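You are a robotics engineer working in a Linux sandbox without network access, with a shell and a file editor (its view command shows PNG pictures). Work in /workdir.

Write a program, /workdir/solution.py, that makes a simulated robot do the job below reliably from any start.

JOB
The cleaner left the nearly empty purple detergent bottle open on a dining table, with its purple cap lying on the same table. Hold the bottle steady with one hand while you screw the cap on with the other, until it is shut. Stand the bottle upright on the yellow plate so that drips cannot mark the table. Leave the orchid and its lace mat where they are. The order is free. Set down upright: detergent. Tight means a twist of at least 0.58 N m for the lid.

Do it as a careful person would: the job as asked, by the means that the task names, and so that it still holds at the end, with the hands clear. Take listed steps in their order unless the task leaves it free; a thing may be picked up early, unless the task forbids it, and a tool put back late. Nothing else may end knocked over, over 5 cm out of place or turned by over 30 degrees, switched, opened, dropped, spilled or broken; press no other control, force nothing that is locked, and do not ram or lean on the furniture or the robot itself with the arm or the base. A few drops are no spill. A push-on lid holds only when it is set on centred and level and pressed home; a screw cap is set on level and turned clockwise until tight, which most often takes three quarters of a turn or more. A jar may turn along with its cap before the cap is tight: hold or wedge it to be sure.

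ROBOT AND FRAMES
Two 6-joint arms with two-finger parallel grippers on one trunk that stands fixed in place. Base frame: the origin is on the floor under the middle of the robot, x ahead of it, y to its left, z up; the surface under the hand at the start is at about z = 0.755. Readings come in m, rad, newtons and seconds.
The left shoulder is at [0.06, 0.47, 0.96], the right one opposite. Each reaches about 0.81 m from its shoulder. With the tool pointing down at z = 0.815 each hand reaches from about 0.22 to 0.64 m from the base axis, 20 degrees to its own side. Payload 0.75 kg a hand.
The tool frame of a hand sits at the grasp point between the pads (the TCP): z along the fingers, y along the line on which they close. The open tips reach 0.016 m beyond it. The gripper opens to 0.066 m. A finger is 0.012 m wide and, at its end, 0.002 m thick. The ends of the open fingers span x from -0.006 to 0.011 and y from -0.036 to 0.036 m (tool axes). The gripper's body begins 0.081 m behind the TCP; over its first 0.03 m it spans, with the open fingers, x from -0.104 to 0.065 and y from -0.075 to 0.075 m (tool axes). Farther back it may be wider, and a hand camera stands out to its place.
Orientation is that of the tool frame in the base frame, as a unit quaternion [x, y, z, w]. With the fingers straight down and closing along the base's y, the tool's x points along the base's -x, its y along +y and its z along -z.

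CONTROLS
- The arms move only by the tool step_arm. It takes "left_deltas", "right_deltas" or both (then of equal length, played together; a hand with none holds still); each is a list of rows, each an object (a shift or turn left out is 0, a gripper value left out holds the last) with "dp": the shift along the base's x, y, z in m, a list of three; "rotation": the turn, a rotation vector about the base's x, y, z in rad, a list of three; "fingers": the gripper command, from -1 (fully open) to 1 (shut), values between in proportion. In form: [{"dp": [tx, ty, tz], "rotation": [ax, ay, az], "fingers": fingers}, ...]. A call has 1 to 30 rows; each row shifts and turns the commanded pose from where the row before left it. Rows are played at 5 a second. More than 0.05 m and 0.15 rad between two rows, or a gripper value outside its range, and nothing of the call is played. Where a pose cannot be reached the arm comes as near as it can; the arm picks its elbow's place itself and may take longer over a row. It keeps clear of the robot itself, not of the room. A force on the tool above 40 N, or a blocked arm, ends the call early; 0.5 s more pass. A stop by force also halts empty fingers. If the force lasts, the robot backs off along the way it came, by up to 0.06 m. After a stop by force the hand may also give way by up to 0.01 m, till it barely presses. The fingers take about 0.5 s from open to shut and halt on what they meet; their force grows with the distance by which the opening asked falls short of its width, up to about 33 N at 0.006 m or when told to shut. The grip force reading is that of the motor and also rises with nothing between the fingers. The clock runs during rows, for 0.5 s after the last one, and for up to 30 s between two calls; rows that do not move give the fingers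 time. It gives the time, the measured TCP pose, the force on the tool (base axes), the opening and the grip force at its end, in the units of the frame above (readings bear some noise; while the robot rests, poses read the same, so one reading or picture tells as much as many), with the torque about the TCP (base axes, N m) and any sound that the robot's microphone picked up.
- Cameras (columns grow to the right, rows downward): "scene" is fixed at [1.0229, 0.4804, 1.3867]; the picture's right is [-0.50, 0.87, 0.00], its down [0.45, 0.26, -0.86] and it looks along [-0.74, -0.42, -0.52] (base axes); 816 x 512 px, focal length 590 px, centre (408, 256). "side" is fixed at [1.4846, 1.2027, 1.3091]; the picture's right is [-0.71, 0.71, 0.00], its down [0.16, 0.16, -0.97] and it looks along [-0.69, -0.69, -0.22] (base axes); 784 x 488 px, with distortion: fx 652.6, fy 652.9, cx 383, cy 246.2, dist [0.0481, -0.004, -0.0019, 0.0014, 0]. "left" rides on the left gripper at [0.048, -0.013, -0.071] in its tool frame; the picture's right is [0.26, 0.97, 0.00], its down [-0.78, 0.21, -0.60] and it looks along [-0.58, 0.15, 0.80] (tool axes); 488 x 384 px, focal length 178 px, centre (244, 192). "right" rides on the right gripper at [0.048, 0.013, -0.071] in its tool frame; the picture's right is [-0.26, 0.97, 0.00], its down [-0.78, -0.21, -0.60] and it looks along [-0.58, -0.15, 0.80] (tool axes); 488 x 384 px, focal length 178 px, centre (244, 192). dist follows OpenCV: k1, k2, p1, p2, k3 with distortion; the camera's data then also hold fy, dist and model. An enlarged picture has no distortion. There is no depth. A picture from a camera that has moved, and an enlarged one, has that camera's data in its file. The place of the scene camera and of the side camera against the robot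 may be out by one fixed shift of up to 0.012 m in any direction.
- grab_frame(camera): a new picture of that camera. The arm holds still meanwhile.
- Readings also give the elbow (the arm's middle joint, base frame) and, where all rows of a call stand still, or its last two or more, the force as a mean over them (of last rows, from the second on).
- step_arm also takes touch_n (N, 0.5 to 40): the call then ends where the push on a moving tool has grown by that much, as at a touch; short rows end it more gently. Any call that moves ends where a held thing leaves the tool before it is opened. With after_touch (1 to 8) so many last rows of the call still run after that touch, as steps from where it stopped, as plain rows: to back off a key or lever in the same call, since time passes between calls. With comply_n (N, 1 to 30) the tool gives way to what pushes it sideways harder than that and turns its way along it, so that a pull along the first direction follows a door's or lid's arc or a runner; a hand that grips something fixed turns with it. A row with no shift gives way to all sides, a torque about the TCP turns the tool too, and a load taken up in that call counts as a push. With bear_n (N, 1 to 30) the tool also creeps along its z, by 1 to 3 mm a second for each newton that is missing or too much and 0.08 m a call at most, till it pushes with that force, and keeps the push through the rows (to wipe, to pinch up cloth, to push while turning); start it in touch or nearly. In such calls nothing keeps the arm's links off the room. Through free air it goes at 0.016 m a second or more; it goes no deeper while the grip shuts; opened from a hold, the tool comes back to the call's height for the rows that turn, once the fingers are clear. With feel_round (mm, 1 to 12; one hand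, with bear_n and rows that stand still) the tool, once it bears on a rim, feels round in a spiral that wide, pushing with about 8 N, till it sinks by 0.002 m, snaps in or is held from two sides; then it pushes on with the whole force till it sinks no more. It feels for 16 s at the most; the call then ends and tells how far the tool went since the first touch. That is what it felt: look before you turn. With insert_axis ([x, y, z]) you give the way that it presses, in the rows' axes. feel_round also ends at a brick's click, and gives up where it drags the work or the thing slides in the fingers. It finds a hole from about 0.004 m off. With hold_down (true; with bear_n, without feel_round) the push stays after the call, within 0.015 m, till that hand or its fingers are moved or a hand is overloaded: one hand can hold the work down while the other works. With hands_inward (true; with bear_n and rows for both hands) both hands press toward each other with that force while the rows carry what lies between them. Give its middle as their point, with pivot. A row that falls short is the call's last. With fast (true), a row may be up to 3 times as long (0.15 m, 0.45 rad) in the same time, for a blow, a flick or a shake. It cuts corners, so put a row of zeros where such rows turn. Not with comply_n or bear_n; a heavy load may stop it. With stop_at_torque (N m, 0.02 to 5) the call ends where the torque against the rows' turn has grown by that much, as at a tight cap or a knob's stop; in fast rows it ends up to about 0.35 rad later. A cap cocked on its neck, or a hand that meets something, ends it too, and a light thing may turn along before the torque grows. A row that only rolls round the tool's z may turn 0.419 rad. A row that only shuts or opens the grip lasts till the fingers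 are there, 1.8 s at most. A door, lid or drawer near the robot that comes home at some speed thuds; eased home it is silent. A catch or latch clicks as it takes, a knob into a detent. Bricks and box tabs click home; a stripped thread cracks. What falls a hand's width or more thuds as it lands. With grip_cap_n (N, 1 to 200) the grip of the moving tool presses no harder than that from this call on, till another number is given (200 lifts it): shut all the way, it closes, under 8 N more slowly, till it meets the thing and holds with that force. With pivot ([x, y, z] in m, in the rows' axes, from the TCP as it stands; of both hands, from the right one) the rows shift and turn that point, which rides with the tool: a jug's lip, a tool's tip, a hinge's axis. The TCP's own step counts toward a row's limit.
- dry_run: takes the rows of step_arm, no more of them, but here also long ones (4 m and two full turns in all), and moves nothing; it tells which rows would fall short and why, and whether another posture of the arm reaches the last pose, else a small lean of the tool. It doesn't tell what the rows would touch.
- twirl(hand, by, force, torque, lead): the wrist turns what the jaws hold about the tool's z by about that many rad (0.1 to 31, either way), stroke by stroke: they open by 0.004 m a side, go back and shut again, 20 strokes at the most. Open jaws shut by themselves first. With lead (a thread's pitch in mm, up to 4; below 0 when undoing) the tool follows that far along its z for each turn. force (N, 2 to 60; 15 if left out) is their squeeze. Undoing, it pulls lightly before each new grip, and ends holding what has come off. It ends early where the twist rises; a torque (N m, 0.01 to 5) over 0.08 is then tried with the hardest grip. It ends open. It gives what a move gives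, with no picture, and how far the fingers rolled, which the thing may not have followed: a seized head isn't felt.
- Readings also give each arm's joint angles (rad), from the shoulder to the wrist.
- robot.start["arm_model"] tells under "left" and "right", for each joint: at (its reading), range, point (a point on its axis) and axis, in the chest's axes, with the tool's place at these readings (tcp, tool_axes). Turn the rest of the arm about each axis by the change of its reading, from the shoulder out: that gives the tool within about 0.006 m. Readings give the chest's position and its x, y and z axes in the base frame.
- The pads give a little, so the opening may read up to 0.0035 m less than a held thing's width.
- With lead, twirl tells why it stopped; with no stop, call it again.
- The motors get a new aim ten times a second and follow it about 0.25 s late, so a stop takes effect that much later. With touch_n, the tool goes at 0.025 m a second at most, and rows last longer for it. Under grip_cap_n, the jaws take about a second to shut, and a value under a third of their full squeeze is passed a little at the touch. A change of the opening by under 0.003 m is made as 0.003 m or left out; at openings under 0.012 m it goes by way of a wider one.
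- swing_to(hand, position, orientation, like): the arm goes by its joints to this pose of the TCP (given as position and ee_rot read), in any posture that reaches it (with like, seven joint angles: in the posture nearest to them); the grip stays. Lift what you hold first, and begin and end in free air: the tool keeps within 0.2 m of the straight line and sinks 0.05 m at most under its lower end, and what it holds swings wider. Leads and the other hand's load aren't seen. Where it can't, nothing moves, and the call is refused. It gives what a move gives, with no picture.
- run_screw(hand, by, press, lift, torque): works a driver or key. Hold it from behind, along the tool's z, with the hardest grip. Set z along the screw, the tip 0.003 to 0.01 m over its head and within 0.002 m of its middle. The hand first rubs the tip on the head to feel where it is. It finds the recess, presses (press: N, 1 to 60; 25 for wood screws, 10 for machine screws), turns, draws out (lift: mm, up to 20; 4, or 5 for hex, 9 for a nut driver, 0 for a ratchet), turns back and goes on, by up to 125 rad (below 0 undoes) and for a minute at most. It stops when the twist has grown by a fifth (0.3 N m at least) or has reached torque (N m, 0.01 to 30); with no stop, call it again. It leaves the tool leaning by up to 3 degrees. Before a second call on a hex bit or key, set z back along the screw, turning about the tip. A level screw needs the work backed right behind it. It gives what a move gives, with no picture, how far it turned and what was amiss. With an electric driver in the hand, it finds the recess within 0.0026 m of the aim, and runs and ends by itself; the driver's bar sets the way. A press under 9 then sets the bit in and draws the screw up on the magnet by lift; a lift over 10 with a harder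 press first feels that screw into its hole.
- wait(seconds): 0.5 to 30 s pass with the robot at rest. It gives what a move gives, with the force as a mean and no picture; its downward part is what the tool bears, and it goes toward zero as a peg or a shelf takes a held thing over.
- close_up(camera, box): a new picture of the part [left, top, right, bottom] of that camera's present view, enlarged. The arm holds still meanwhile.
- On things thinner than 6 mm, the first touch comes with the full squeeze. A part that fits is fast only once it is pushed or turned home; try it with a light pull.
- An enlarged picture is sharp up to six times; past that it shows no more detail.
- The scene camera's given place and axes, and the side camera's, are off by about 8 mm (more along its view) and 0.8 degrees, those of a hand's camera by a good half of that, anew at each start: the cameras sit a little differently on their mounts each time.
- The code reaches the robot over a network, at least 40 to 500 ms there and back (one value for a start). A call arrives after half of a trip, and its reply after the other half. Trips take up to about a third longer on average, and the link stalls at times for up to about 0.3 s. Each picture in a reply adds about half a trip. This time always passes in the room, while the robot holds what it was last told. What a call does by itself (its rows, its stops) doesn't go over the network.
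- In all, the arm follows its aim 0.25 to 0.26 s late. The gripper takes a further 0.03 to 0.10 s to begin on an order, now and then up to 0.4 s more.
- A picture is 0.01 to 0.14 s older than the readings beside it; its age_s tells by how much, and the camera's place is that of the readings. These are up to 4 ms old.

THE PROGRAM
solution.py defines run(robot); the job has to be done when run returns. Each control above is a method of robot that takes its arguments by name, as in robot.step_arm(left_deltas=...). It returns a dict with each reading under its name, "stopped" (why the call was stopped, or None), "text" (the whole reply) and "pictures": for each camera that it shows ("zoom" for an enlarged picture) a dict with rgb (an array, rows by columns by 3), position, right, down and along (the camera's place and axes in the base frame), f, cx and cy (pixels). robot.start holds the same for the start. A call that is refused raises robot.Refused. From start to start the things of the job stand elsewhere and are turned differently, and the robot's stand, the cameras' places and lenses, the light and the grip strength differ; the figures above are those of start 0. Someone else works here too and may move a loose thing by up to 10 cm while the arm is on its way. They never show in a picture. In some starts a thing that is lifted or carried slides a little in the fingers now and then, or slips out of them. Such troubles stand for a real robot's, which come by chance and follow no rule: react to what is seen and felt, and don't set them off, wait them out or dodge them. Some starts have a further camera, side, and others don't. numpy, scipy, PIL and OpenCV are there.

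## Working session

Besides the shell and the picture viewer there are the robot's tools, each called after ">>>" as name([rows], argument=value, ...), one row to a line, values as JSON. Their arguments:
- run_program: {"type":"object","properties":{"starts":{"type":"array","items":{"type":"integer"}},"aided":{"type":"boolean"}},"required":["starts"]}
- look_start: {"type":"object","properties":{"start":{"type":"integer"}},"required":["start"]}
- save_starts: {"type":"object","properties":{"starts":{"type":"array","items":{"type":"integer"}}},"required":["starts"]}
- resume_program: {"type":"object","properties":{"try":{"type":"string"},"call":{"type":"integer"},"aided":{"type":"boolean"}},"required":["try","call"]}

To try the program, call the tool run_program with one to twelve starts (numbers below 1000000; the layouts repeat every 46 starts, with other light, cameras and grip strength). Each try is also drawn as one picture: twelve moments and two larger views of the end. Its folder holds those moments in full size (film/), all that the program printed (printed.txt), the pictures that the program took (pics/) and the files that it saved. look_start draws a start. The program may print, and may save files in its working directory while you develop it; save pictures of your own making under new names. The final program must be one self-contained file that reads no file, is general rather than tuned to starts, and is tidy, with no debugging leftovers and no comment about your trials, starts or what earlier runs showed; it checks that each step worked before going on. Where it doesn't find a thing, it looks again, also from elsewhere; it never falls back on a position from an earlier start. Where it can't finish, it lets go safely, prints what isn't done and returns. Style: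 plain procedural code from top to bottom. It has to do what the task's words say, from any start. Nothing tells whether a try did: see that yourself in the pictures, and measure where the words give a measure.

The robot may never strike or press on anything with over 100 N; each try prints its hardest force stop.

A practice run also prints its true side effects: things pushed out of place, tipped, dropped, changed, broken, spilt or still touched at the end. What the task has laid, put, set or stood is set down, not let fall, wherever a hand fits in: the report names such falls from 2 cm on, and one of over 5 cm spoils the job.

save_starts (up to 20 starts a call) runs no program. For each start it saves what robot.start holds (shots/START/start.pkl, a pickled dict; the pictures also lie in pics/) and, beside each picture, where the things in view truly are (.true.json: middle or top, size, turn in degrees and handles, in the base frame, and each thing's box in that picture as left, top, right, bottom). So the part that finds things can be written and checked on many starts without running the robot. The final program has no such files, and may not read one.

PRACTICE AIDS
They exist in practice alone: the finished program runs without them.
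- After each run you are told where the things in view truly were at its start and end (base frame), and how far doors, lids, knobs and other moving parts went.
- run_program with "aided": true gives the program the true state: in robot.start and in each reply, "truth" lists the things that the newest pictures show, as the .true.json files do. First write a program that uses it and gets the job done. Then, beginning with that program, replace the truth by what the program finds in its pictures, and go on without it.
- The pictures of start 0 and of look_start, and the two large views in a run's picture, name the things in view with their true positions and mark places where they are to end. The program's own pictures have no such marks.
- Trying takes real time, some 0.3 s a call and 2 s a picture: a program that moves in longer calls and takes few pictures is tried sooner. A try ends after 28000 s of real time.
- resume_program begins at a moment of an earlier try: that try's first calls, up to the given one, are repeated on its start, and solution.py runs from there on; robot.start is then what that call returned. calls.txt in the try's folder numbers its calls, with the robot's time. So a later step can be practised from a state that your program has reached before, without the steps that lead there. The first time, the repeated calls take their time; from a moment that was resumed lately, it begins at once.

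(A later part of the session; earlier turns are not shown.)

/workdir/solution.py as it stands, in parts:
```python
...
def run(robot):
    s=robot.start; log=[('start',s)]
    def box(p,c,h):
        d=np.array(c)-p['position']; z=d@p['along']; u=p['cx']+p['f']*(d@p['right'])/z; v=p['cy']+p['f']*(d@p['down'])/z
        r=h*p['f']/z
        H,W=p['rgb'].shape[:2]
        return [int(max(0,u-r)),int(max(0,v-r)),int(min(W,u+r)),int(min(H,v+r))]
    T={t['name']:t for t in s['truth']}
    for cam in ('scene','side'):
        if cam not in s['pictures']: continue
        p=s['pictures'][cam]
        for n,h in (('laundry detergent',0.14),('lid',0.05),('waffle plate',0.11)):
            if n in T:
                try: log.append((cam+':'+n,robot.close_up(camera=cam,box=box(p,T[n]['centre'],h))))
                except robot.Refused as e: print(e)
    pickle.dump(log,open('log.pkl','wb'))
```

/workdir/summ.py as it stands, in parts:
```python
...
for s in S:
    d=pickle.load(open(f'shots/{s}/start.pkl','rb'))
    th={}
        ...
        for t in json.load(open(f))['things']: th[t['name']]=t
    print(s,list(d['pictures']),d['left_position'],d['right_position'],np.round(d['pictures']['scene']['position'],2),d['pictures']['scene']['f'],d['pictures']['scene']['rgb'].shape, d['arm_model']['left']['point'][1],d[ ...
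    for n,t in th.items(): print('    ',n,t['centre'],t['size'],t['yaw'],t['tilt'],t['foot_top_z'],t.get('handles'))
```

View /tmp/m.png

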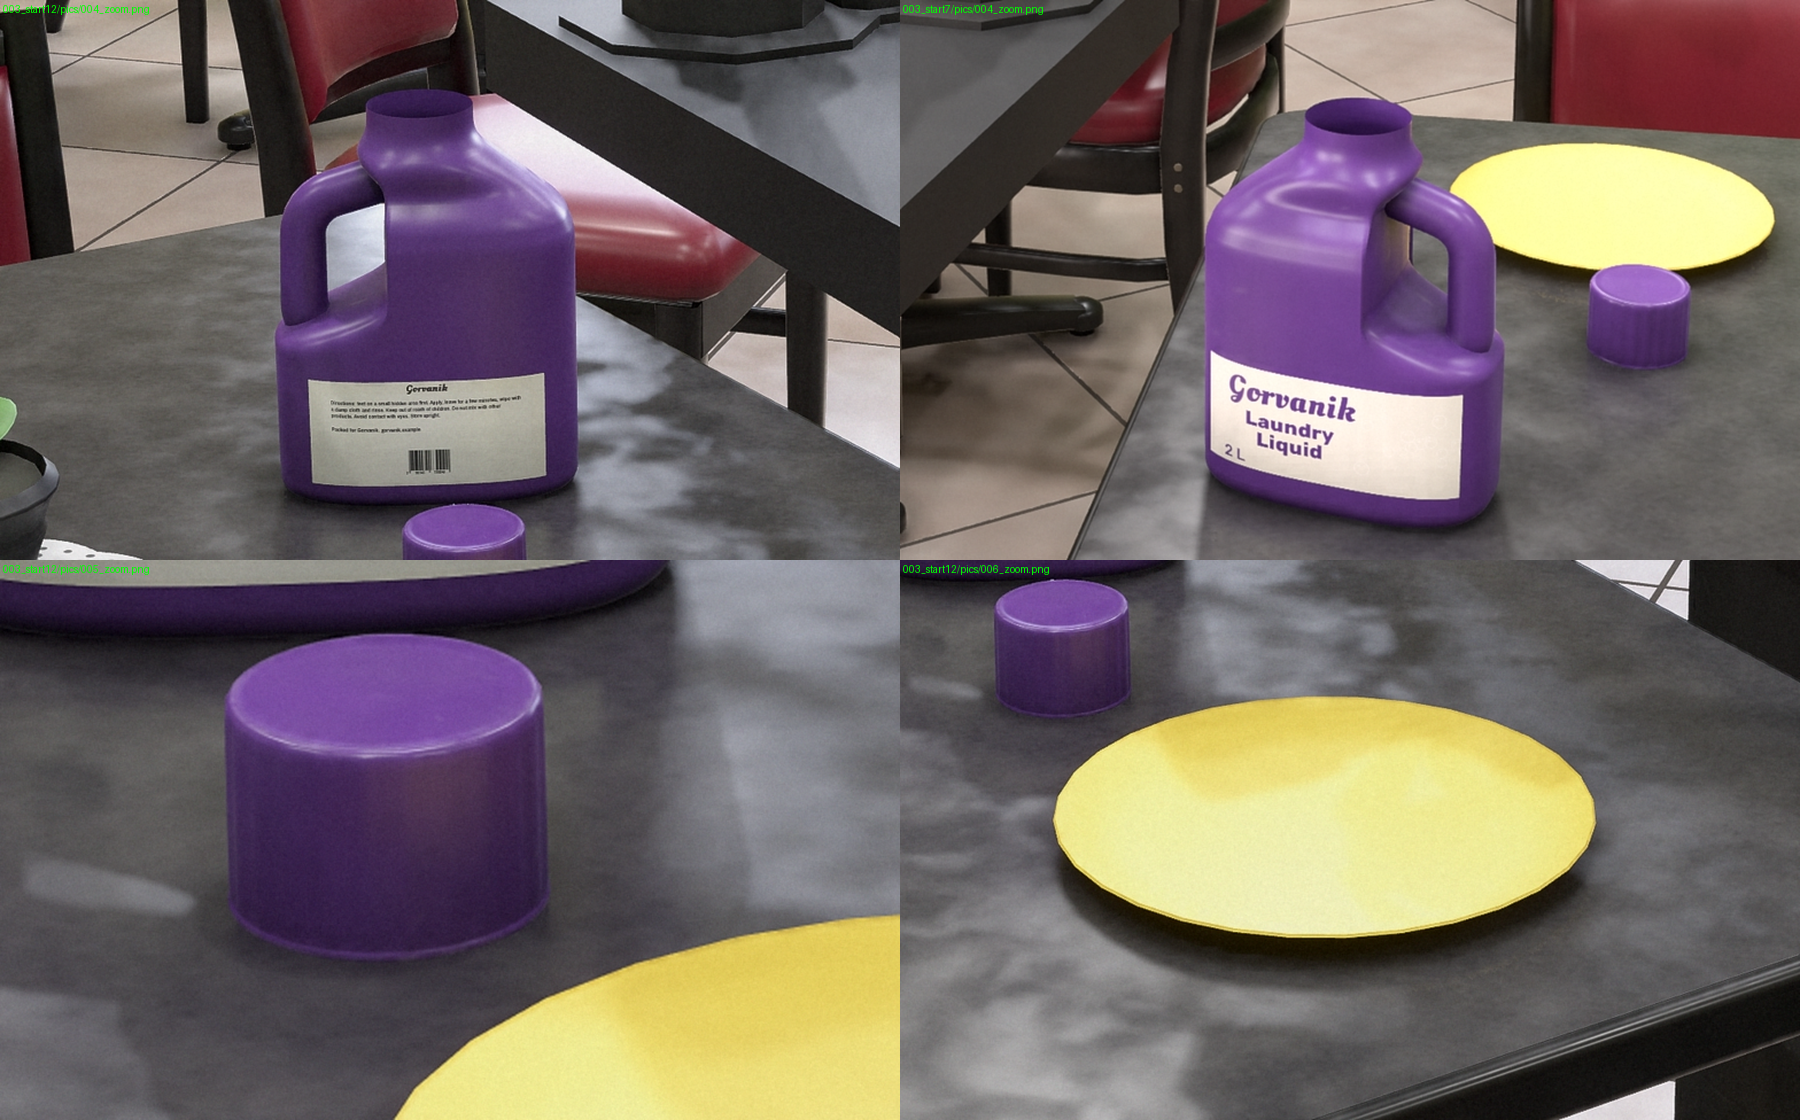

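```bash
cd /workdir; cat > tools/vis0.py <<'E'
import numpy as np, cv2, pickle
from scipy.spatial.transform import Rotation as Rot
from scipy.ndimage import map_coordinates
from scipy.optimize import least_squares
M=64
ANG=np.arange(M)*2*np.pi/M
def section(z,back,front,half,n=2.0,cut=1.0):
    c,s=np.cos(ANG),np.sin(ANG)
    r=(abs(c)**n+abs(s)**n)**(-1/n)
    return np.c_[np.minimum((back+front)/2+(front-back)/2*r*c,cut),half*r*s,np.full(M,z)]
def tube(path,r,ry=None):
    path=np.array(path); t=np.gradient(path,axis=0); t/=np.linalg.norm(t,axis=1)[:,None]
    ry=ry or r
    return np.array([np.c_[x+r*np.cos(ANG)*b,ry*np.sin(ANG),z-r*np.cos(ANG)*a] for (x,z),(a,b) in zip(path,t)])
def camT(p):
    R=np.c_[p['right'],p['down'],p['along']]; u,_,v=np.linalg.svd(R)
    T=np.eye(4); T[:3,:3]=u@v; T[:3,3]=p['position']; return T
def pose(p=(0,0,0),r=(0,0,0)):
    T=np.eye(4); T[:3,:3]=Rot.from_rotvec(r).as_matrix(); T[:3,3]=p; return T
def app(T,P): return P@T[:3,:3].T+T[:3,3]
def proj(p,Pc):
    return Pc[...,:2]/np.maximum(Pc[...,2:],1e-3)*p['f']+[p['cx']-0.5,p['cy']-0.5]
def outline(p,stacks,T,step=6.0,others=()):
    """T: object->camera. returns index arrays i,j,t into the concatenated points, px, normals, mask"""
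    H,W=p['rgb'].shape[:2]
    mask=np.zeros((H,W),np.uint8); I=[];J=[]; off=0; UV=[]
    for S in stacks:
        uv=proj(p,app(T,S.reshape(-1,3))).astype(np.float32); UV.append(uv); m=S.shape[1]
        for k in range(len(S)-1):
            h=cv2.convexHull(uv[k*m:(k+2)*m],returnPoints=False)[:,0]+k*m
            cv2.fillConvexPoly(mask,np.round(uv[h]*16).astype(np.int32),1,shift=4)
            I.append(h+off);J.append(np.roll(h,-1)+off)
        off+=len(uv)
    uv=np.concatenate(UV).astype(float);I=np.concatenate(I);J=np.concatenate(J)
    L=np.linalg.norm(uv[J]-uv[I],axis=1); cum=np.r_[0,np.cumsum(L)]
    s=np.arange(0.3,cum[-1],step); k=np.searchsorted(cum,s)-1; t=(s-cum[k])/L[k]
    I,J=I[k],J[k]; d=(uv[J]-uv[I])/L[k,None]; n=np.c_[d[:,1],-d[:,0]]
    q=uv[I]+t[:,None]*(uv[J]-uv[I])
    ok=(q[:,0]>8)&(q[:,0]<W-9)&(q[:,1]>8)&(q[:,1]<H-9)
    I,J,t,q,n=I[ok],J[ok],t[ok],q[ok],n[ok]
    o=np.round(q+1.6*n).astype(int); ok=mask[o[:,1],o[:,0]]==0
    return I[ok],J[ok],t[ok],q[ok],n[ok],mask
def purple(rgb):
    f=cv2.GaussianBlur(rgb.astype(np.float32),(0,0),0.8); r,g,b=f[...,0],f[...,1],f[...,2]
    return np.minimum(b-g,np.minimum(2.2*(r-g)+4,3*(b-r)+12))/(b+25)
def yellow(rgb):
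    f=cv2.GaussianBlur(rgb.astype(np.float32),(0,0),0.8); r,g,b=f[...,0],f[...,1],f[...,2]
    return (np.minimum(r,g)-b)/(g+60)
def edges(p,score,thr,q,n,rng):
    s=np.arange(-rng-4,rng+4.01,0.5)
    xy=q[:,None]+s[None,:,None]*n[:,None]
    v=map_coordinates(score,[xy[...,1],xy[...,0]],order=1,mode='nearest')
    ins=v>thr
    c=np.cumsum(np.c_[np.zeros(len(q)),ins],axis=1)
    K=np.arange(8,len(s)-8)
    good=(c[:,K]-c[:,K-6]>=6)&(c[:,K+6]-c[:,K]==0)
    cost=np.where(good,abs(s[K])[None],1e9); k=K[cost.argmin(1)]; ok=cost.min(1)<1e8
    # colour half-way
    s2=np.arange(-5,4.01,0.5); base=s[k]
    xy=q[:,None]+(base[:,None]+s2[None])[...,None]*n[:,None]
    col=np.stack([map_coordinates(p['rgb'][...,i].astype(np.float32),[xy[...,1],xy[...,0]],order=1,mode='nearest') for i in range(3)],-1)
    a=col[:,:3].mean(1); b=col[:,-3:].mean(1); d=a-b
    w=np.clip(((col-b[:,None])*d[:,None]).sum(-1)/((d*d).sum(-1)[:,None]+1e-6),0,1)
    return base+s2[0]-0.25+0.5*w.sum(1),ok
E
cat > tools/fitmodel.py <<'E'
import sys,glob; sys.path.insert(0,'tools')
from vis0 import *
P0=dict(a=.075,b=.0425,n=3.2,i0=.005,i1=.0012,z1=.003,z2=.009,
 zA=.086,zB=.094,fB=.071,zC=.108,cut=.026,zD=.160,
 bk1=-.072,h1=.040,bk2=-.062,h2=.035,bk3=-.052,h3=.032,bk4=-.041,h4=.031,bk5=-.031,h5=.028,
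 f3=.03,f4=.031,f5=.029,n1=3.2,n2=3.2,n3=3.,n4=2.8,n5=2.3,r6=.0265,rn=.0255,zt=.228,
 hx=.06,hr=.0115,hry=.0115,hz1=.155,hx2=.056,hz2=.167,hx3=.046,hz3=.174,hz4=.184,
 cr=.029,crb=.029,ch=.04,cf=.002,pr=.1045,pz=.0155,pt=.002)
def build(P):
    g=type('o',(),P)
    body=np.array([section(0,-g.a+g.i0,g.a-g.i0,g.b-g.i0,g.n),section(g.z1,-g.a+g.i1,g.a-g.i1,g.b-g.i1,g.n),section(g.z2,-g.a,g.a,g.b,g.n),
      section(g.zA,-g.a,g.a,g.b,g.n),section(g.zB,-g.a,g.a,g.b,g.n,g.fB),section(g.zC,-g.a,g.a,g.b,g.n,g.cut),section(g.zD,-g.a,g.a,g.b,g.n,g.cut),
      section(.170,g.bk1,-g.bk1,g.h1,g.n1,g.cut),section(.181,g.bk2,-g.bk2,g.h2,g.n2,g.cut),section(.191,g.bk3,g.f3,g.h3,g.n3),section(.200,g.bk4,g.f4,g.h4,g.n4),
      section(.209,g.bk5,g.f5,g.h5,g.n5),section(.216,-g.r6,g.r6,g.r6),section(g.zt,-g.rn,g.rn,g.rn)])
    h=tube([(g.hx,.085),(g.hx,g.hz1-.01),(g.hx,g.hz1),(g.hx2,g.hz2),(g.hx3,g.hz3),(.02,g.hz4)],g.hr,g.hry)
    c=lambda z,r:section(z,-r,r,r)
    cap=np.array([c(0,g.crb),c(g.ch-g.cf,g.cr),c(g.ch-.3*g.cf,g.cr-.3*g.cf),c(g.ch,g.cr-g.cf)])
    plate=np.array([c(0,.06),c(g.pz-g.pt,g.pr),c(g.pz,g.pr)])
    return {'laundry detergent':[body,h],'lid':[cap],'waffle plate':[plate]}
views=[];cams={};objs={}
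for d in sorted(glob.glob('runs/003_start*')):
    log=pickle.load(open(d+'/log.pkl','rb')); T={t['name']:t for t in log[0][1]['truth']}
    for n,t in T.items(): objs[d,n]=np.array([*t['centre'][:2],np.radians(t['yaw'])])
    for k,r in log[1:]:
        c,n=k.split(':'); p=r['pictures']['zoom']; cams[d,c]=np.zeros(6)
        pl=n=='waffle plate'
        views.append(dict(p=p,cam=(d,c),obj=(d,n),n=n,sc=yellow(p['rgb']) if pl else purple(p['rgb']),thr=.12 if pl else .2,T=camT(p)))
obj0={k:v.copy() for k,v in objs.items()}
def rel(v,c,o): return np.linalg.inv(v['T']@pose(c[:3],c[3:]))@pose([o[0],o[1],.755],[0,0,o[2]])
# coarse: shift by template match
for key in cams:
    v=[v for v in views if v['cam']==key and v['n']=='laundry detergent'][0]
    m=outline(v['p'],build(P0)[v['n']],rel(v,cams[key],objs[v['obj']]))[-1].astype(np.float32)
    im=np.pad((v['sc']>v['thr']).astype(np.float32),120)
    r=cv2.matchTemplate(im,m,cv2.TM_CCORR); y,x=np.unravel_index(r.argmax(),r.shape)
    cams[key][3]=(y-120)/v['p']['f']; cams[key][4]=-(x-120)/v['p']['f']
P=dict(P0); names=list(P0); ck=list(cams); ok_=list(objs)
for it,rng in enumerate([40,40,25,15,10,8,6,5,5,4,4,4,4,4]):
    free=names if it>=3 else []
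    N=len(free)+6*len(ck)+3*len(ok_); A=np.zeros((N,N)); B=np.zeros(N)
    flat=lambda P:{k:np.concatenate([s.reshape(-1,3) for s in v]) for k,v in build(P).items()}
    G=build(P); F=flat(P); Fd=[flat({**P,k:P[k]+1e-5}) for k in free]; st={}
    for v in views:
        c,o=cams[v['cam']],objs[v['obj']]; T=rel(v,c,o); p=v['p']
        I,J,t,q,n,mask=outline(p,G[v['n']],T)
        e,ok=edges(p,v['sc'],v['thr'],q,n,rng); v['dbg']=(q,n,e,ok)
        I,J,t,q,n,e=I[ok],J[ok],t[ok],q[ok],n[ok],e[ok]
        if len(e)<5: continue
        mm=T[2,3]/p['f']*1000
        f=lambda F,T:(proj(p,app(T,F[v['n']][I]*(1-t[:,None])+F[v['n']][J]*t[:,None]))*n).sum(1)*mm
        f0=f(F,T); cols=[(f(x,T)-f0)/1e-5 for x in Fd]
        cols+=[(f(F,rel(v,c+1e-6*np.eye(6)[i],o))-f0)/1e-6 for i in range(6)]+[(f(F,rel(v,c,o+1e-6*np.eye(3)[i]))-f0)/1e-6 for i in range(3)]
        idx=np.r_[np.arange(len(free)),len(free)+6*ck.index(v['cam'])+np.arange(6),len(free)+6*len(ck)+3*ok_.index(v['obj'])+np.arange(3)].astype(int)
        Jm=np.array(cols).T; e=e*mm; w=1/(1+(e/max(.4,rng*mm/4))**2)/1.0**2
        A[np.ix_(idx,idx)]+=Jm.T@(w[:,None]*Jm); B[idx]+=Jm.T@(w*e); st.setdefault(v['n'],[]).extend(e)
    x=np.r_[[P[k]-P0[k] for k in free],np.concatenate([cams[k] for k in ck]),np.concatenate([objs[k]-obj0[k] for k in ok_])]
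    sg=np.r_[[.4 if P0[k]>1 else .003 for k in free],np.tile([.007,.007,.009,.01,.01,.01],len(ck)),np.tile([.0003,.0003,.005],len(ok_))]
    dx=np.linalg.solve(A+np.diag(1/sg**2),B-x/sg**2)
    for i,k in enumerate(free): P[k]+=dx[i]
    for i,k in enumerate(ck): cams[k]+=dx[len(free)+6*i:][:6]
    for i,k in enumerate(ok_): objs[k]+=dx[len(free)+6*len(ck)+3*i:][:3]
    print(it,{k:(len(e),round(np.median(np.abs(e)),3),round(np.std(e),3)) for k,e in st.items()})
print({k:round(float(v),4) for k,v in P.items()})
for k in ck: print(k,np.round(cams[k][:3]*1000,1),np.round(np.degrees(cams[k][3:]),2))
pickle.dump((P,cams,objs),open('/tmp/model.pkl','wb'))
out=[]
for v in views:
    if v['n']!='laundry detergent': continue
    im=v['p']['rgb'].copy(); q,n,e,ok=v['dbg']
    for a,b,c,d in zip(q,n,e,ok): cv2.line(im,tuple(np.round(a).astype(int)),tuple(np.round(a+b*c*8*d).astype(int)),(0,255,0) if d else (255,0,0),2)
    x=int(np.clip(q[:,0].mean()-200,0,im.shape[1]-400)); out.append(cv2.resize(im[:,x:x+400],(320,400)))
cv2.imwrite('/tmp/m.png',np.vstack([np.hstack(out[i*6:i*6+6]) for i in range(3)])[...,::-1])
E
time python3 tools/fitmodel.py
```

```text
0 {'laundry detergent': (6145, np.float64(4.424), np.float64(6.709)), 'lid': (4526, np.float64(1.458), np.float64(3.016)), 'waffle plate': (6977, np.float64(2.768), np.float64(6.696))}
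1 {'laundry detergent': (6338, np.float64(2.416), np.float64(6.099)), 'lid': (5094, np.float64(0.775), np.float64(2.413)), 'waffle plate': (7632, np.float64(1.462), np.float64(4.07))}
2 {'laundry detergent': (5966, np.float64(1.996), np.float64(4.176)), 'lid': (4991, np.float64(0.764), np.float64(1.735)), 'waffle plate': (7463, np.float64(1.296), np.float64(2.416))}
3 {'laundry detergent': (5487, np.float64(1.594), np.float64(3.042)), 'lid': (4440, np.float64(0.503), np.float64(0.997)), 'waffle plate': (7168, np.float64(1.1), np.float64(1.738))}
4 {'laundry detergent': (5696, np.float64(0.964), np.float64(2.03)), 'lid': (4498, np.float64(0.404), np.float64(0.744)), 'waffle plate': (7241, np.float64(0.66), np.float64(1.247))}
5 {'laundry detergent': (5141, np.float64(0.621), np.float64(1.52)), 'lid': (4383, np.float64(0.329), np.float64(0.635)), 'waffle plate': (7574, np.float64(0.397), np.float64(1.025))}
6 {'laundry detergent': (5195, np.float64(0.473), np.float64(1.126)), 'lid': (3968, np.float64(0.214), np.float64(0.47)), 'waffle plate': (7667, np.float64(0.274), np.float64(0.856))}
7 {'laundry detergent': (5211, np.float64(0.387), np.float64(0.941)), 'lid': (3807, np.float64(0.169), np.float64(0.408)), 'waffle plate': (8028, np.float64(0.218), np.float64(0.734))}
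8 {'laundry detergent': (5317, np.float64(0.351), np.float64(0.896)), 'lid': (3959, np.float64(0.166), np.float64(0.425)), 'waffle plate': (8487, np.float64(0.187), np.float64(0.679))}
9 {'laundry detergent': (5296, np.float64(0.315), np.float64(0.773)), 'lid': (3866, np.float64(0.154), np.float64(0.344)), 'waffle plate': (8225, np.float64(0.156), np.float64(0.581))}
10 {'laundry detergent': (5348, np.float64(0.294), np.float64(0.74)), 'lid': (4047, np.float64(0.139), np.float64(0.331)), 'waffle plate': (8142, np.float64(0.146), np.float64(0.575))}
11 {'laundry detergent': (5402, np.float64(0.29), np.float64(0.729)), 'lid': (4143, np.float64(0.13), np.float64(0.32)), 'waffle plate': (8085, np.float64(0.143), np.float64(0.569))}
12 {'laundry detergent': (5475, np.float64(0.283), np.float64(0.721)), 'lid': (4255, np.float64(0.127), np.float64(0.305)), 'waffle plate': (8025, np.float64(0.141), np.float64(0.548))}
13 {'laundry detergent': (5515, np.float64(0.277), np.float64(0.721)), 'lid': (4328, np.float64(0.116), np.float64(0.288)), 'waffle plate': (7979, np.float64(0.14), np.float64(0.521))}
{'a': 0.0747, 'b': 0.0424, 'n': 3.0014, 'i0': 0.0116, 'i1': 0.0003, 'z1': 0.0073, 'z2': 0.0079, 'zA': 0.083, 'zB': 0.0836, 'fB': 0.0711, 'zC': 0.1029, 'cut': 0.0182, 'zD': 0.1371, 'bk1': -0.0585, 'h1': 0.0334, 'bk2': -0.0432, 'h2': 0.0305, 'bk3': -0.0294, 'h3': 0.0259, 'bk4': -0.0258, 'h4': 0.0259, 'bk5': -0.0252, 'h5': 0.0229, 'f3': 0.0285, 'f4': 0.026, 'f5': 0.0251, 'n1': 1.6855, 'n2': 1.6496, 'n3': 1.7871, 'n4': 1.9754, 'n5': 1.7787, 'r6': 0.0242, 'rn': 0.0258, 'zt': 0.2273, 'hx': 0.0595, 'hr': 0.0114, 'hry': 0.0115, 'hz1': 0.1392, 'hx2': 0.0528, 'hz2': 0.1501, 'hx3': 0.037, 'hz3': 0.159, 'hz4': 0.1754, 'cr': 0.0284, 'crb': 0.0285, 'ch': 0.0416, 'cf': 0.0028, 'pr': 0.1049, 'pz': 0.0142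, 'pt': 0.0001}
('runs/003_start0', 'scene') [ 2.2 -3.4  9.8] [ 0.21  0.27 -0.6 ]
('runs/003_start0', 'side') [ -0.4 -26.7   9.7] [-0.79  0.18  0.39]
('runs/003_start1', 'scene') [ -6.4  -3.9 -11.2] [ 0.41  0.32 -0.43]
('runs/003_start1', 'side') [ 13.9 -32.7   0.3] [-2.35 -0.55 -0.5 ]
('runs/003_start12', 'scene') [-13.2  -8.3 -10.1] [-0.34  0.38 -0.39]
('runs/003_start12', 'side') [-2.5 -6.3  3.5] [-0.25  0.54  0.06]
('runs/003_start13', 'scene') [-4.  -9.4 -1.6] [-0.54  0.19  0.25]
('runs/003_start13', 'side') [ -4.7  -9.5 -18.5] [-0.58 -0.22  0.14]
('runs/003_start14', 'scene') [ 7.2 -3.6 -8.2] [-0.47  1.11 -0.04]
('runs/003_start14', 'side') [  6.2 -12.3  16.3] [-1.13 -0.33  0.06]
('runs/003_start18', 'scene') [ 9.6 -1.4 -8.7] [ 0.03 -0.19  0.18]
('runs/003_start18', 'side') [ -1.7 -11.    1.5] [-0.91  0.26 -0.26]
('runs/003_start2', 'scene') [ 5.3  9.1 -4.8] [ 0.12 -0.27 -0.11]
('runs/003_start2', 'side') [-13.9  -0.  -11.2] [-0.02  0.1   0.36]
('runs/003_start3', 'scene') [ 5.8 -0.1 -3.6] [0.17 0.52 0.48]
('runs/003_start3', 'side') [ -5.3 -19.5  -8.1] [-1.2   0.41 -0.73]
('runs/003_start4', 'scene') [4.8 3.1 1.6] [ 0.22  0.35 -0.36]
('runs/003_start4', 'side') [  9.3 -11.8   1.7] [-0.79 -0.44  0.61]
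('runs/003_start5', 'scene') [ 2.  -2.4  2.6] [0.24 0.44 1.07]
('runs/003_start5', 'side') [3.7 0.1 2.8] [-0.22 -0.35 -0.04]
('runs/003_start7', 'scene') [-3.5 -7.1 -4.2] [-0.4   0.53  0.26]
('runs/003_start7', 'side') [-5.1 -9.   2.6] [-0.57  0.21 -0.15]
('runs/003_start8', 'scene') [-4.6 -9.9  3.4] [ 0.31 -0.33 -0.18]
('runs/003_start8', 'side') [ 5.1 -0.5 -3.4] [-0.24 -0.59 -0.27]
real	0m7.861s
user	0m12.157s
sys	0m0.471s
```

View /tmp/m.png

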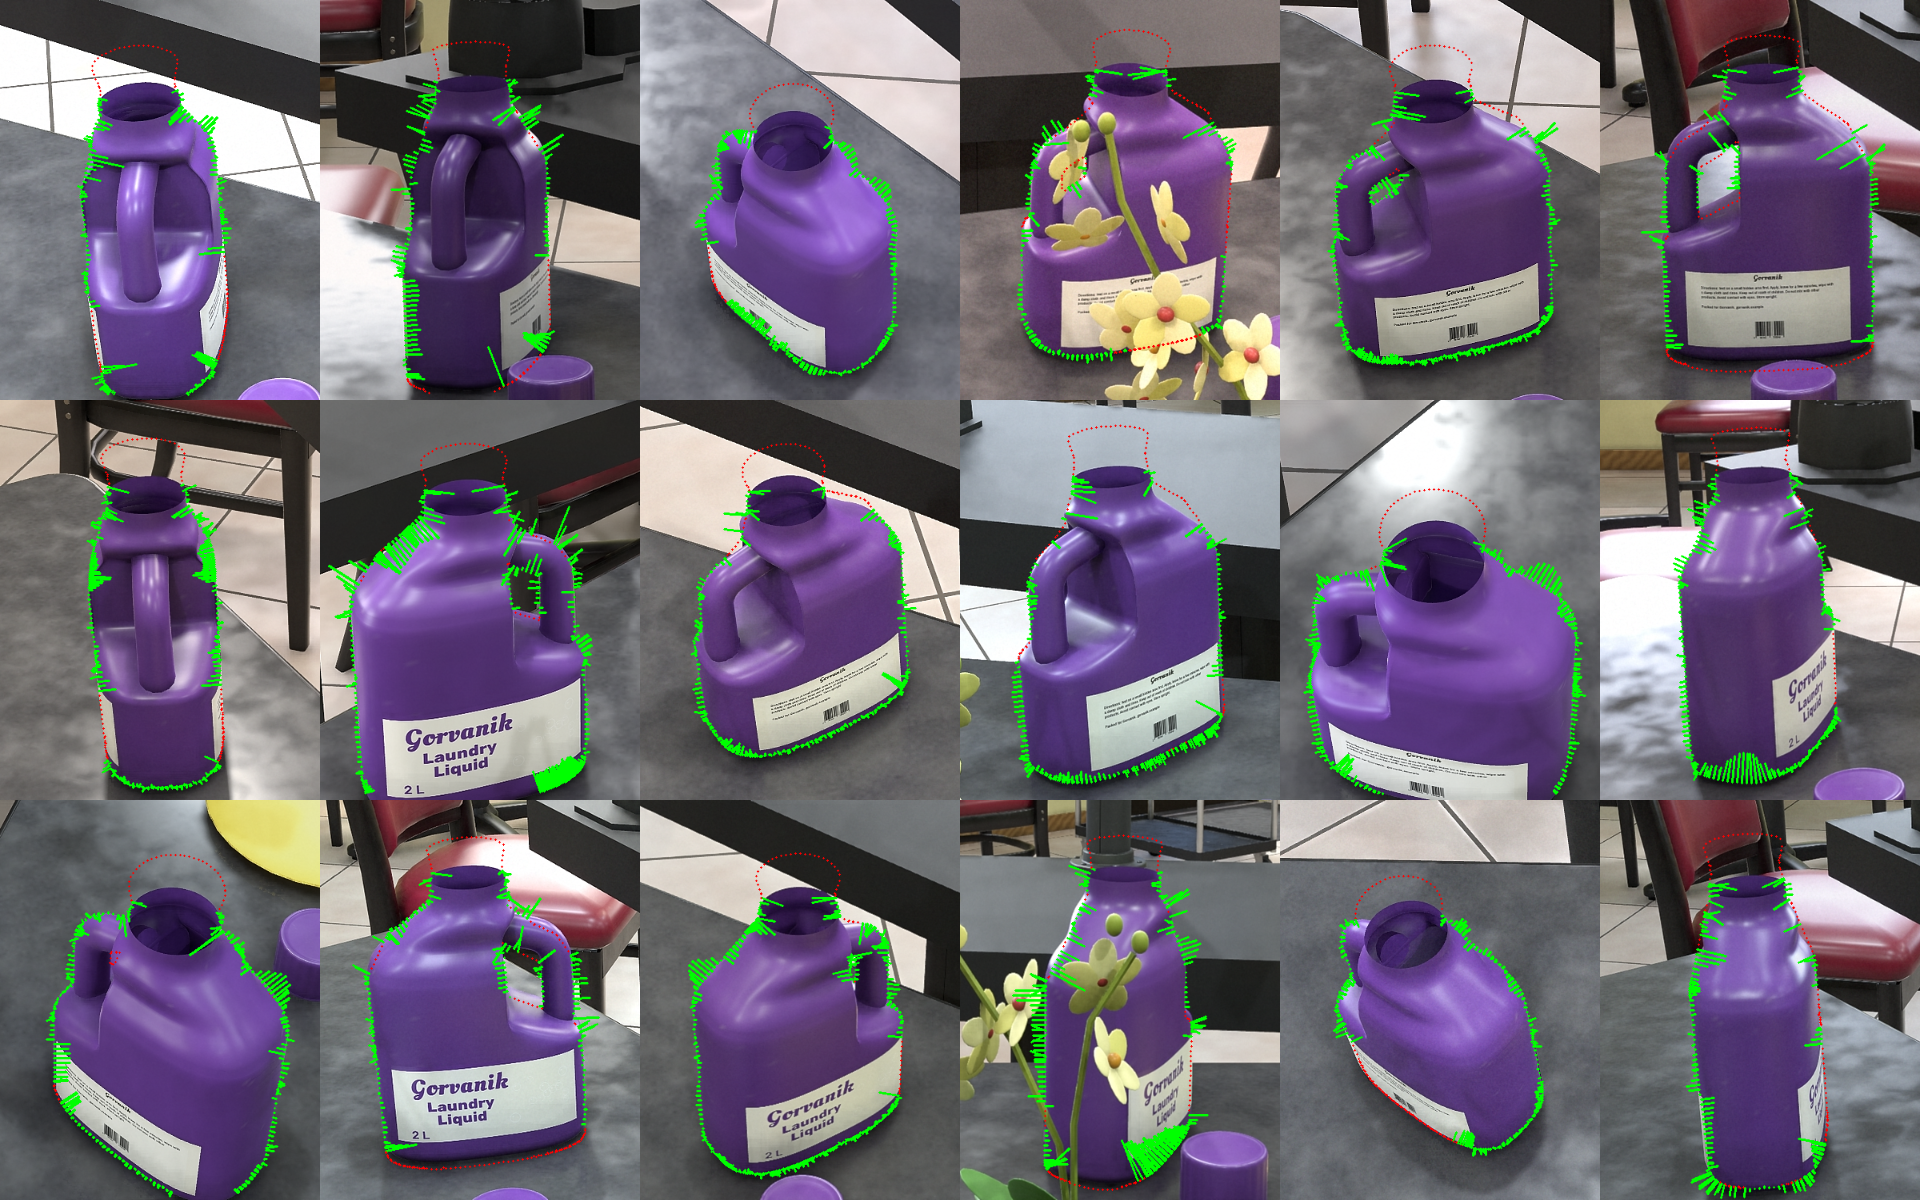

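```bash
cd /workdir; python3 - <<'E'
s=open('tools/fitmodel.py').read()
a=s.index('P0=dict'); b=s.index('views=[]')
s=s[:a]+'''P0=dict(a=.075,b=.0425,n=3.0,i0=.005,i1=.0012,
 zA=.078,zB=.083,fB=.071,zC=.097,cut=.022,zD=.137,
 bk0=-.074,h0=.041,n0=3.,bk1=-.069,h1=.037,bk2=-.061,h2=.033,bk3=-.050,h3=.031,bk4=-.039,h4=.031,bk5=-.030,h5=.028,
 f2=.03,f3=.03,f4=.031,f5=.029,n1=3.,n2=3.,n3=3.,n4=2.8,n5=2.3,r6=.0262,rn=.0255,zt=.201,
 hx=.06,hr=.0115,hry=.0115,hz1=.135,hx2=.056,hz2=.147,hx3=.046,hz3=.154,hz4=.164,
 cr=.029,crb=.029,ch=.04,cf=.002,pr=.1045,pz=.0155)
def build(P):
    g=type('o',(),P)
    body=np.array([section(0,-g.a+g.i0,g.a-g.i0,g.b-g.i0,g.n),section(.003,-g.a+g.i1,g.a-g.i1,g.b-g.i1,g.n),section(.009,-g.a,g.a,g.b,g.n),
      section(g.zA,-g.a,g.a,g.b,g.n),section(g.zB,-g.a,g.a,g.b,g.n,g.fB),section(g.zC,-g.a,g.a,g.b,g.n,g.cut),section(g.zD,-g.a,g.a,g.b,g.n,g.cut),
      section(.146,g.bk0,-g.bk0,g.h0,g.n0,g.cut),section(.154,g.bk1,-g.bk1,g.h1,g.n1,g.cut),section(.161,g.bk2,g.f2,g.h2,g.n2),section(.169,g.bk3,g.f3,g.h3,g.n3),section(.177,g.bk4,g.f4,g.h4,g.n4),
      section(.184,g.bk5,g.f5,g.h5,g.n5),section(.190,-g.r6,g.r6,g.r6),section(g.zt,-g.rn,g.rn,g.rn)])
    h=tube([(g.hx,.075),(g.hx,g.hz1-.01),(g.hx,g.hz1),(g.hx2,g.hz2),(g.hx3,g.hz3),(.02,g.hz4)],g.hr,g.hry)
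    c=lambda z,r:section(z,-r,r,r)
    cap=np.array([c(0,g.crb),c(g.ch-g.cf,g.cr),c(g.ch-.3*g.cf,g.cr-.3*g.cf),c(g.ch,g.cr-g.cf)])
    plate=np.array([c(0,.06),c(g.pz-.0015,g.pr),c(g.pz,g.pr)])
    return {'laundry detergent':[body,h],'lid':[cap],'waffle plate':[plate]}
'''+s[b:]
s=s.replace('[40,40,25,15,10,8,6,5,5,4,4,4,4,4]','[40,40,40,30,25,20,15,15,10,10,8,8,6,5,5,4,4,4,4,4,4,4]').replace("thr=.12 if pl else .2","thr=.2 if pl else .2")
open('tools/fitmodel.py','w').write(s)
E
time python3 tools/fitmodel.py | tail -27
```

```text
20 {'laundry detergent': (5843, np.float64(0.242), np.float64(0.572)), 'lid': (5982, np.float64(0.07), np.float64(0.128)), 'waffle plate': (6703, np.float64(0.131), np.float64(0.205))}
21 {'laundry detergent': (5941, np.float64(0.239), np.float64(0.551)), 'lid': (5962, np.float64(0.066), np.float64(0.125)), 'waffle plate': (6709, np.float64(0.129), np.float64(0.202))}
{'a': 0.0748, 'b': 0.0424, 'n': 2.9818, 'i0': 0.007, 'i1': 0.0018, 'zA': 0.0798, 'zB': 0.0808, 'fB': 0.0708, 'zC': 0.1, 'cut': 0.0178, 'zD': 0.1327, 'bk0': -0.0687, 'h0': 0.0388, 'n0': 2.9348, 'bk1': -0.06, 'h1': 0.0334, 'bk2': -0.0515, 'h2': 0.0304, 'bk3': -0.0375, 'h3': 0.033, 'bk4': -0.0311, 'h4': 0.0304, 'bk5': -0.0267, 'h5': 0.0266, 'f2': 0.0296, 'f3': 0.031, 'f4': 0.0307, 'f5': 0.0265, 'n1': 2.7474, 'n2': 2.5938, 'n3': 2.5799, 'n4': 2.172, 'n5': 1.9065, 'r6': 0.0259, 'rn': 0.0259, 'zt': 0.1965, 'hx': 0.0594, 'hr': 0.0115, 'hry': 0.0116, 'hz1': 0.1339, 'hx2': 0.0546, 'hz2': 0.1443, 'hx3': 0.0488, 'hz3': 0.1495, 'hz4': 0.1591, 'cr': 0.0281, 'crb': 0.0288, 'ch': 0.039, 'cf': 0.0018, 'pr': 0.1044, 'pz': 0.0131}
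('runs/003_start0', 'scene') [ 2.9  4.1 11.8] [ 0.57  0.2  -0.68]
('runs/003_start0', 'side') [0.9 0.2 4.9] [-0.09  0.14  0.48]
('runs/003_start1', 'scene') [-4.   4.5 -8.4] [ 0.78  0.19 -0.42]
('runs/003_start1', 'side') [-0.1  9.5 -3.1] [-0.13  0.3  -0.25]
('runs/003_start12', 'scene') [-12.6  -2.   -7.2] [-0.15  0.34 -0.52]
('runs/003_start12', 'side') [3.8 3.  4.6] [-0.27  0.34  0.14]
('runs/003_start13', 'scene') [-3.3 -7.6  1.2] [-0.56  0.14  0.27]
('runs/003_start13', 'side') [ -8.    5.7 -19.1] [ 0.15 -0.02  0.09]
('runs/003_start14', 'scene') [ 8.   4.6 -5.4] [-0.19  1.06 -0.11]
('runs/003_start14', 'side') [ 2.6  2.2 14. ] [-0.29 -0.14 -0.25]
('runs/003_start18', 'scene') [ 9.1  4.5 -5.5] [ 0.28 -0.13  0.23]
('runs/003_start18', 'side') [-1.7  8.9  0.9] [ 0.11  0.28 -0.09]
('runs/003_start2', 'scene') [ 4.5 15.5 -1.4] [ 0.38 -0.2  -0.11]
('runs/003_start2', 'side') [-11.3   3.8  -5.2] [-0.34 -0.07  0.28]
('runs/003_start3', 'scene') [ 5.6  6.3 -0.6] [0.42 0.52 0.38]
('runs/003_start3', 'side') [ 3.8  9.9 -6. ] [ 0.11 -0.08 -0.44]
('runs/003_start4', 'scene') [6.1 9.5 4.1] [ 0.51  0.29 -0.31]
('runs/003_start4', 'side') [-0.7 -1.3 -0.6] [-0.15  0.16  0.18]
('runs/003_start5', 'scene') [-0.1  4.7  5.9] [0.55 0.57 1.07]
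('runs/003_start5', 'side') [3.6 5.3 5.1] [-0.05 -0.33 -0.03]
('runs/003_start7', 'scene') [-6.4 -0.1  1.6] [-0.11  0.73  0.23]
('runs/003_start7', 'side') [-5.4 -0.8  4.2] [-0.33  0.22 -0.22]
('runs/003_start8', 'scene') [-8.1 -5.5  7.7] [ 0.43 -0.13 -0.25]
('runs/003_start8', 'side') [ 3.4  2.8 -1.2] [-0.15 -0.51 -0.4 ]
real	0m11.487s
user	0m19.655s
sys	0m0.419s
```

View /tmp/m.png

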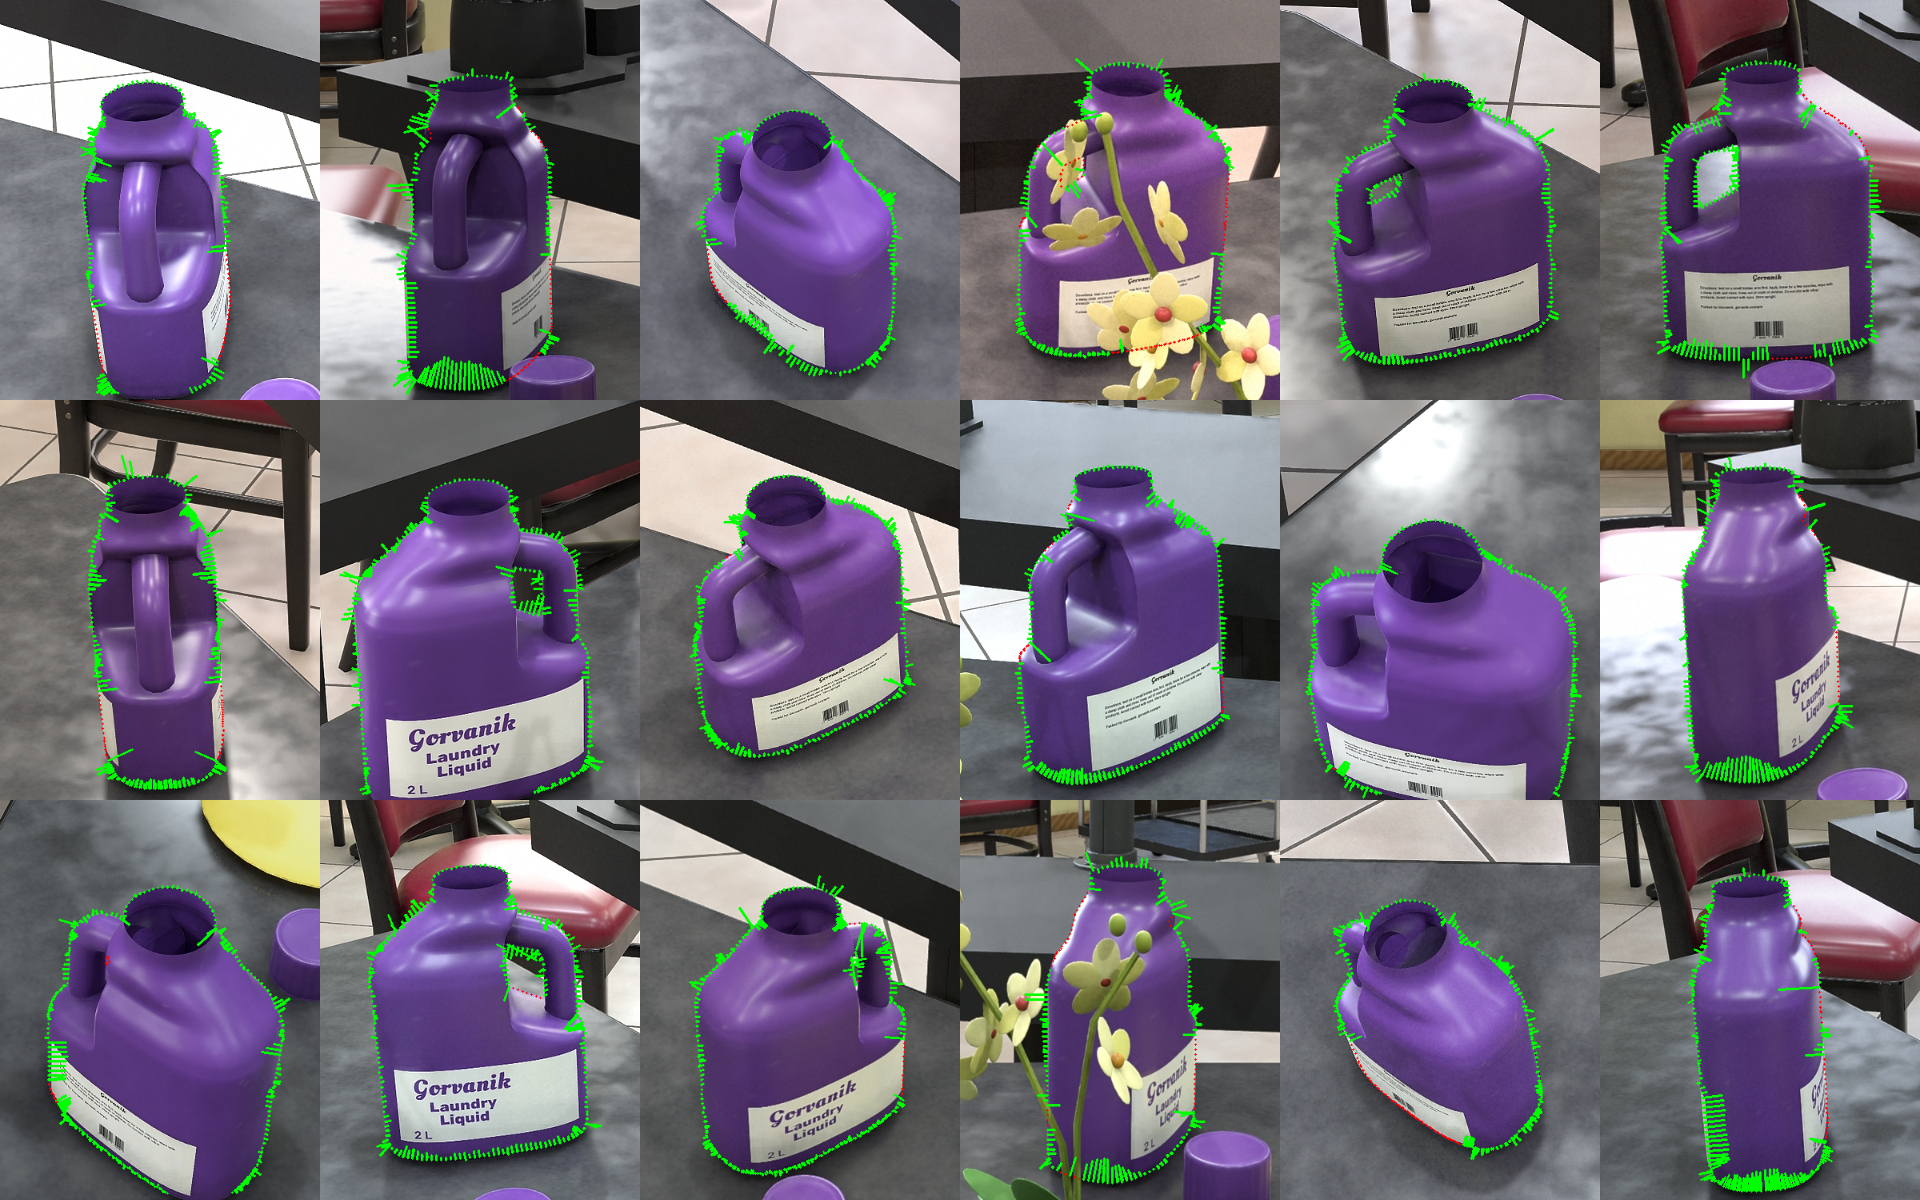

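```bash
cd /workdir; cat > /tmp/td.py <<'E'
import sys; sys.path.insert(0,'tools')
from vis0 import *
out=[]
for s in [0,1,3,5,8,11,12,13,14,19]:
    p=pickle.load(open(f'shots/{s}/start.pkl','rb'))['pictures']['scene']
    X,Y=np.meshgrid(np.arange(1.0,0.1,-.002),np.arange(.55,-.45,-.0025),indexing='ij')
    uv=proj(p,app(np.linalg.inv(camT(p)),np.stack([X,Y,X*0+.755],-1))).astype(np.float32)
    im=cv2.remap(p['rgb'],uv[...,0],uv[...,1],cv2.INTER_LINEAR)
    for x in np.arange(.2,1,.1):
        r=int((1-x)/.002); cv2.line(im,(0,r),(399,r),(0,200,0),1); cv2.putText(im,'%.1f'%x,(0,r),0,.4,(0,255,0))
    for y in np.arange(-.4,.5,.2):
        c=int((.55-y)/.0025); cv2.line(im,(c,0),(c,449),(0,200,0),1); cv2.putText(im,'%.1f'%y,(c,12),0,.4,(0,255,0))
    cv2.putText(im,str(s),(5,440),0,1,(255,0,0),2); out.append(im)
cv2.imwrite('/tmp/m.png',np.vstack([np.hstack(out[i*5:i*5+5]) for i in range(2)])[...,::-1])
E
python3 /tmp/td.py
cat > solution.py <<'E'
import numpy as np, pickle
from scipy.spatial.transform import Rotation as Rot
DOWN=np.diag([-1.,1,-1])
def run(robot):
    s=robot.start; log=[('start',s)]; st={'r':s}
    T={t['name']:t for t in s['truth']}
    def go(h,p,R,f=None):
        for k in range(2):
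            r=st['r']; dp=np.array(p)-r[h+'_position']; dr=(Rot.from_matrix(R)*Rot.from_quat(r[h+'_ee_rot']).inv()).as_rotvec()
            n=int(max(np.linalg.norm(dp)/.03,np.linalg.norm(dr)/.12))+1
            row={'dp':list(dp/n),'rotation':list(dr/n)}
            if f is not None: row['fingers']=f
            st['r']=robot.step_arm(**{h+'_deltas':[row]*n+[{}]*2})
            if st['r']['stopped']: print(st['r']['stopped'])
    def snap(h,tag): 
        r=robot.grab_frame(camera=h); log.append((tag,h,st['r'],r['pictures'][h]))
    def lean(az,t,roll): return (Rot.from_rotvec([0,0,np.radians(az)])*Rot.from_rotvec([0,-np.radians(t),0])*Rot.from_rotvec([0,0,np.radians(roll)])).as_matrix()@DOWN
    go('right',[.3,-.4,1.1],DOWN)
    pl=np.array(T['waffle plate']['centre'])
    go('left',[.4,.27,1.08],DOWN); snap('left','pose')
    go('left',pl+[-.02,0,.05],DOWN)
    for f in (-1,-.5,0,.5,1):
        st['r']=robot.step_arm(left_deltas=[{'fingers':f}]*4); snap('left','finger')
        r=robot.close_up(camera='left',box=[144,110,344,270]); log.append(('fz','left',st['r'],r['pictures']['zoom']))
    st['r']=robot.step_arm(left_deltas=[{'fingers':-1}]*4)
    go('left',pl+[-.02,0,.3],DOWN)
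    for p,az,t,roll in [([.42,.2,1.05],0,0,0),([.42,.2,1.05],0,0,60),([.42,.2,1.05],0,0,0),([.42,.2,1.05],0,0,-60),([.42,.2,1.05],0,0,-120),([.42,.2,1.05],0,0,-180),([.42,.2,1.05],0,0,-90),([.42,.2,1.05],0,0,0),
        ([.42,.2,1.05],-45,20,0),([.42,.2,1.05],-45,40,0),([.42,.2,1.05],-45,20,0),([.42,.2,1.05],-45,0,0),([.42,.2,1.05],45,20,-90),([.42,.2,1.05],-135,20,90),([.42,.2,1.05],-45,0,0),
        ([.38,.12,1.05],-45,0,0),([.35,.2,1.05],-45,0,0),([.5,.28,1.0],-45,0,0),([.45,.25,.92],-45,0,0),([.42,.2,1.05],-45,0,0)]:
        go('left',p,lean(az,t,roll)); snap('left','pose')
    go('left',[.3,.4,1.1],DOWN)
    for p,az,t,roll in [([.35,-.15,1.05],45,0,0),([.35,-.15,1.05],45,20,0),([.35,-.15,1.05],45,45,0),([.33,-.18,1.0],45,70,0),([.35,-.15,1.05],45,45,0),([.35,-.15,1.05],45,20,0),([.35,-.15,1.05],45,0,0)]:
        go('right',p,lean(az,t,roll)); snap('right','pose')
    pickle.dump(log,open('log.pkl','wb'))
E
```

```text
(no output)
```

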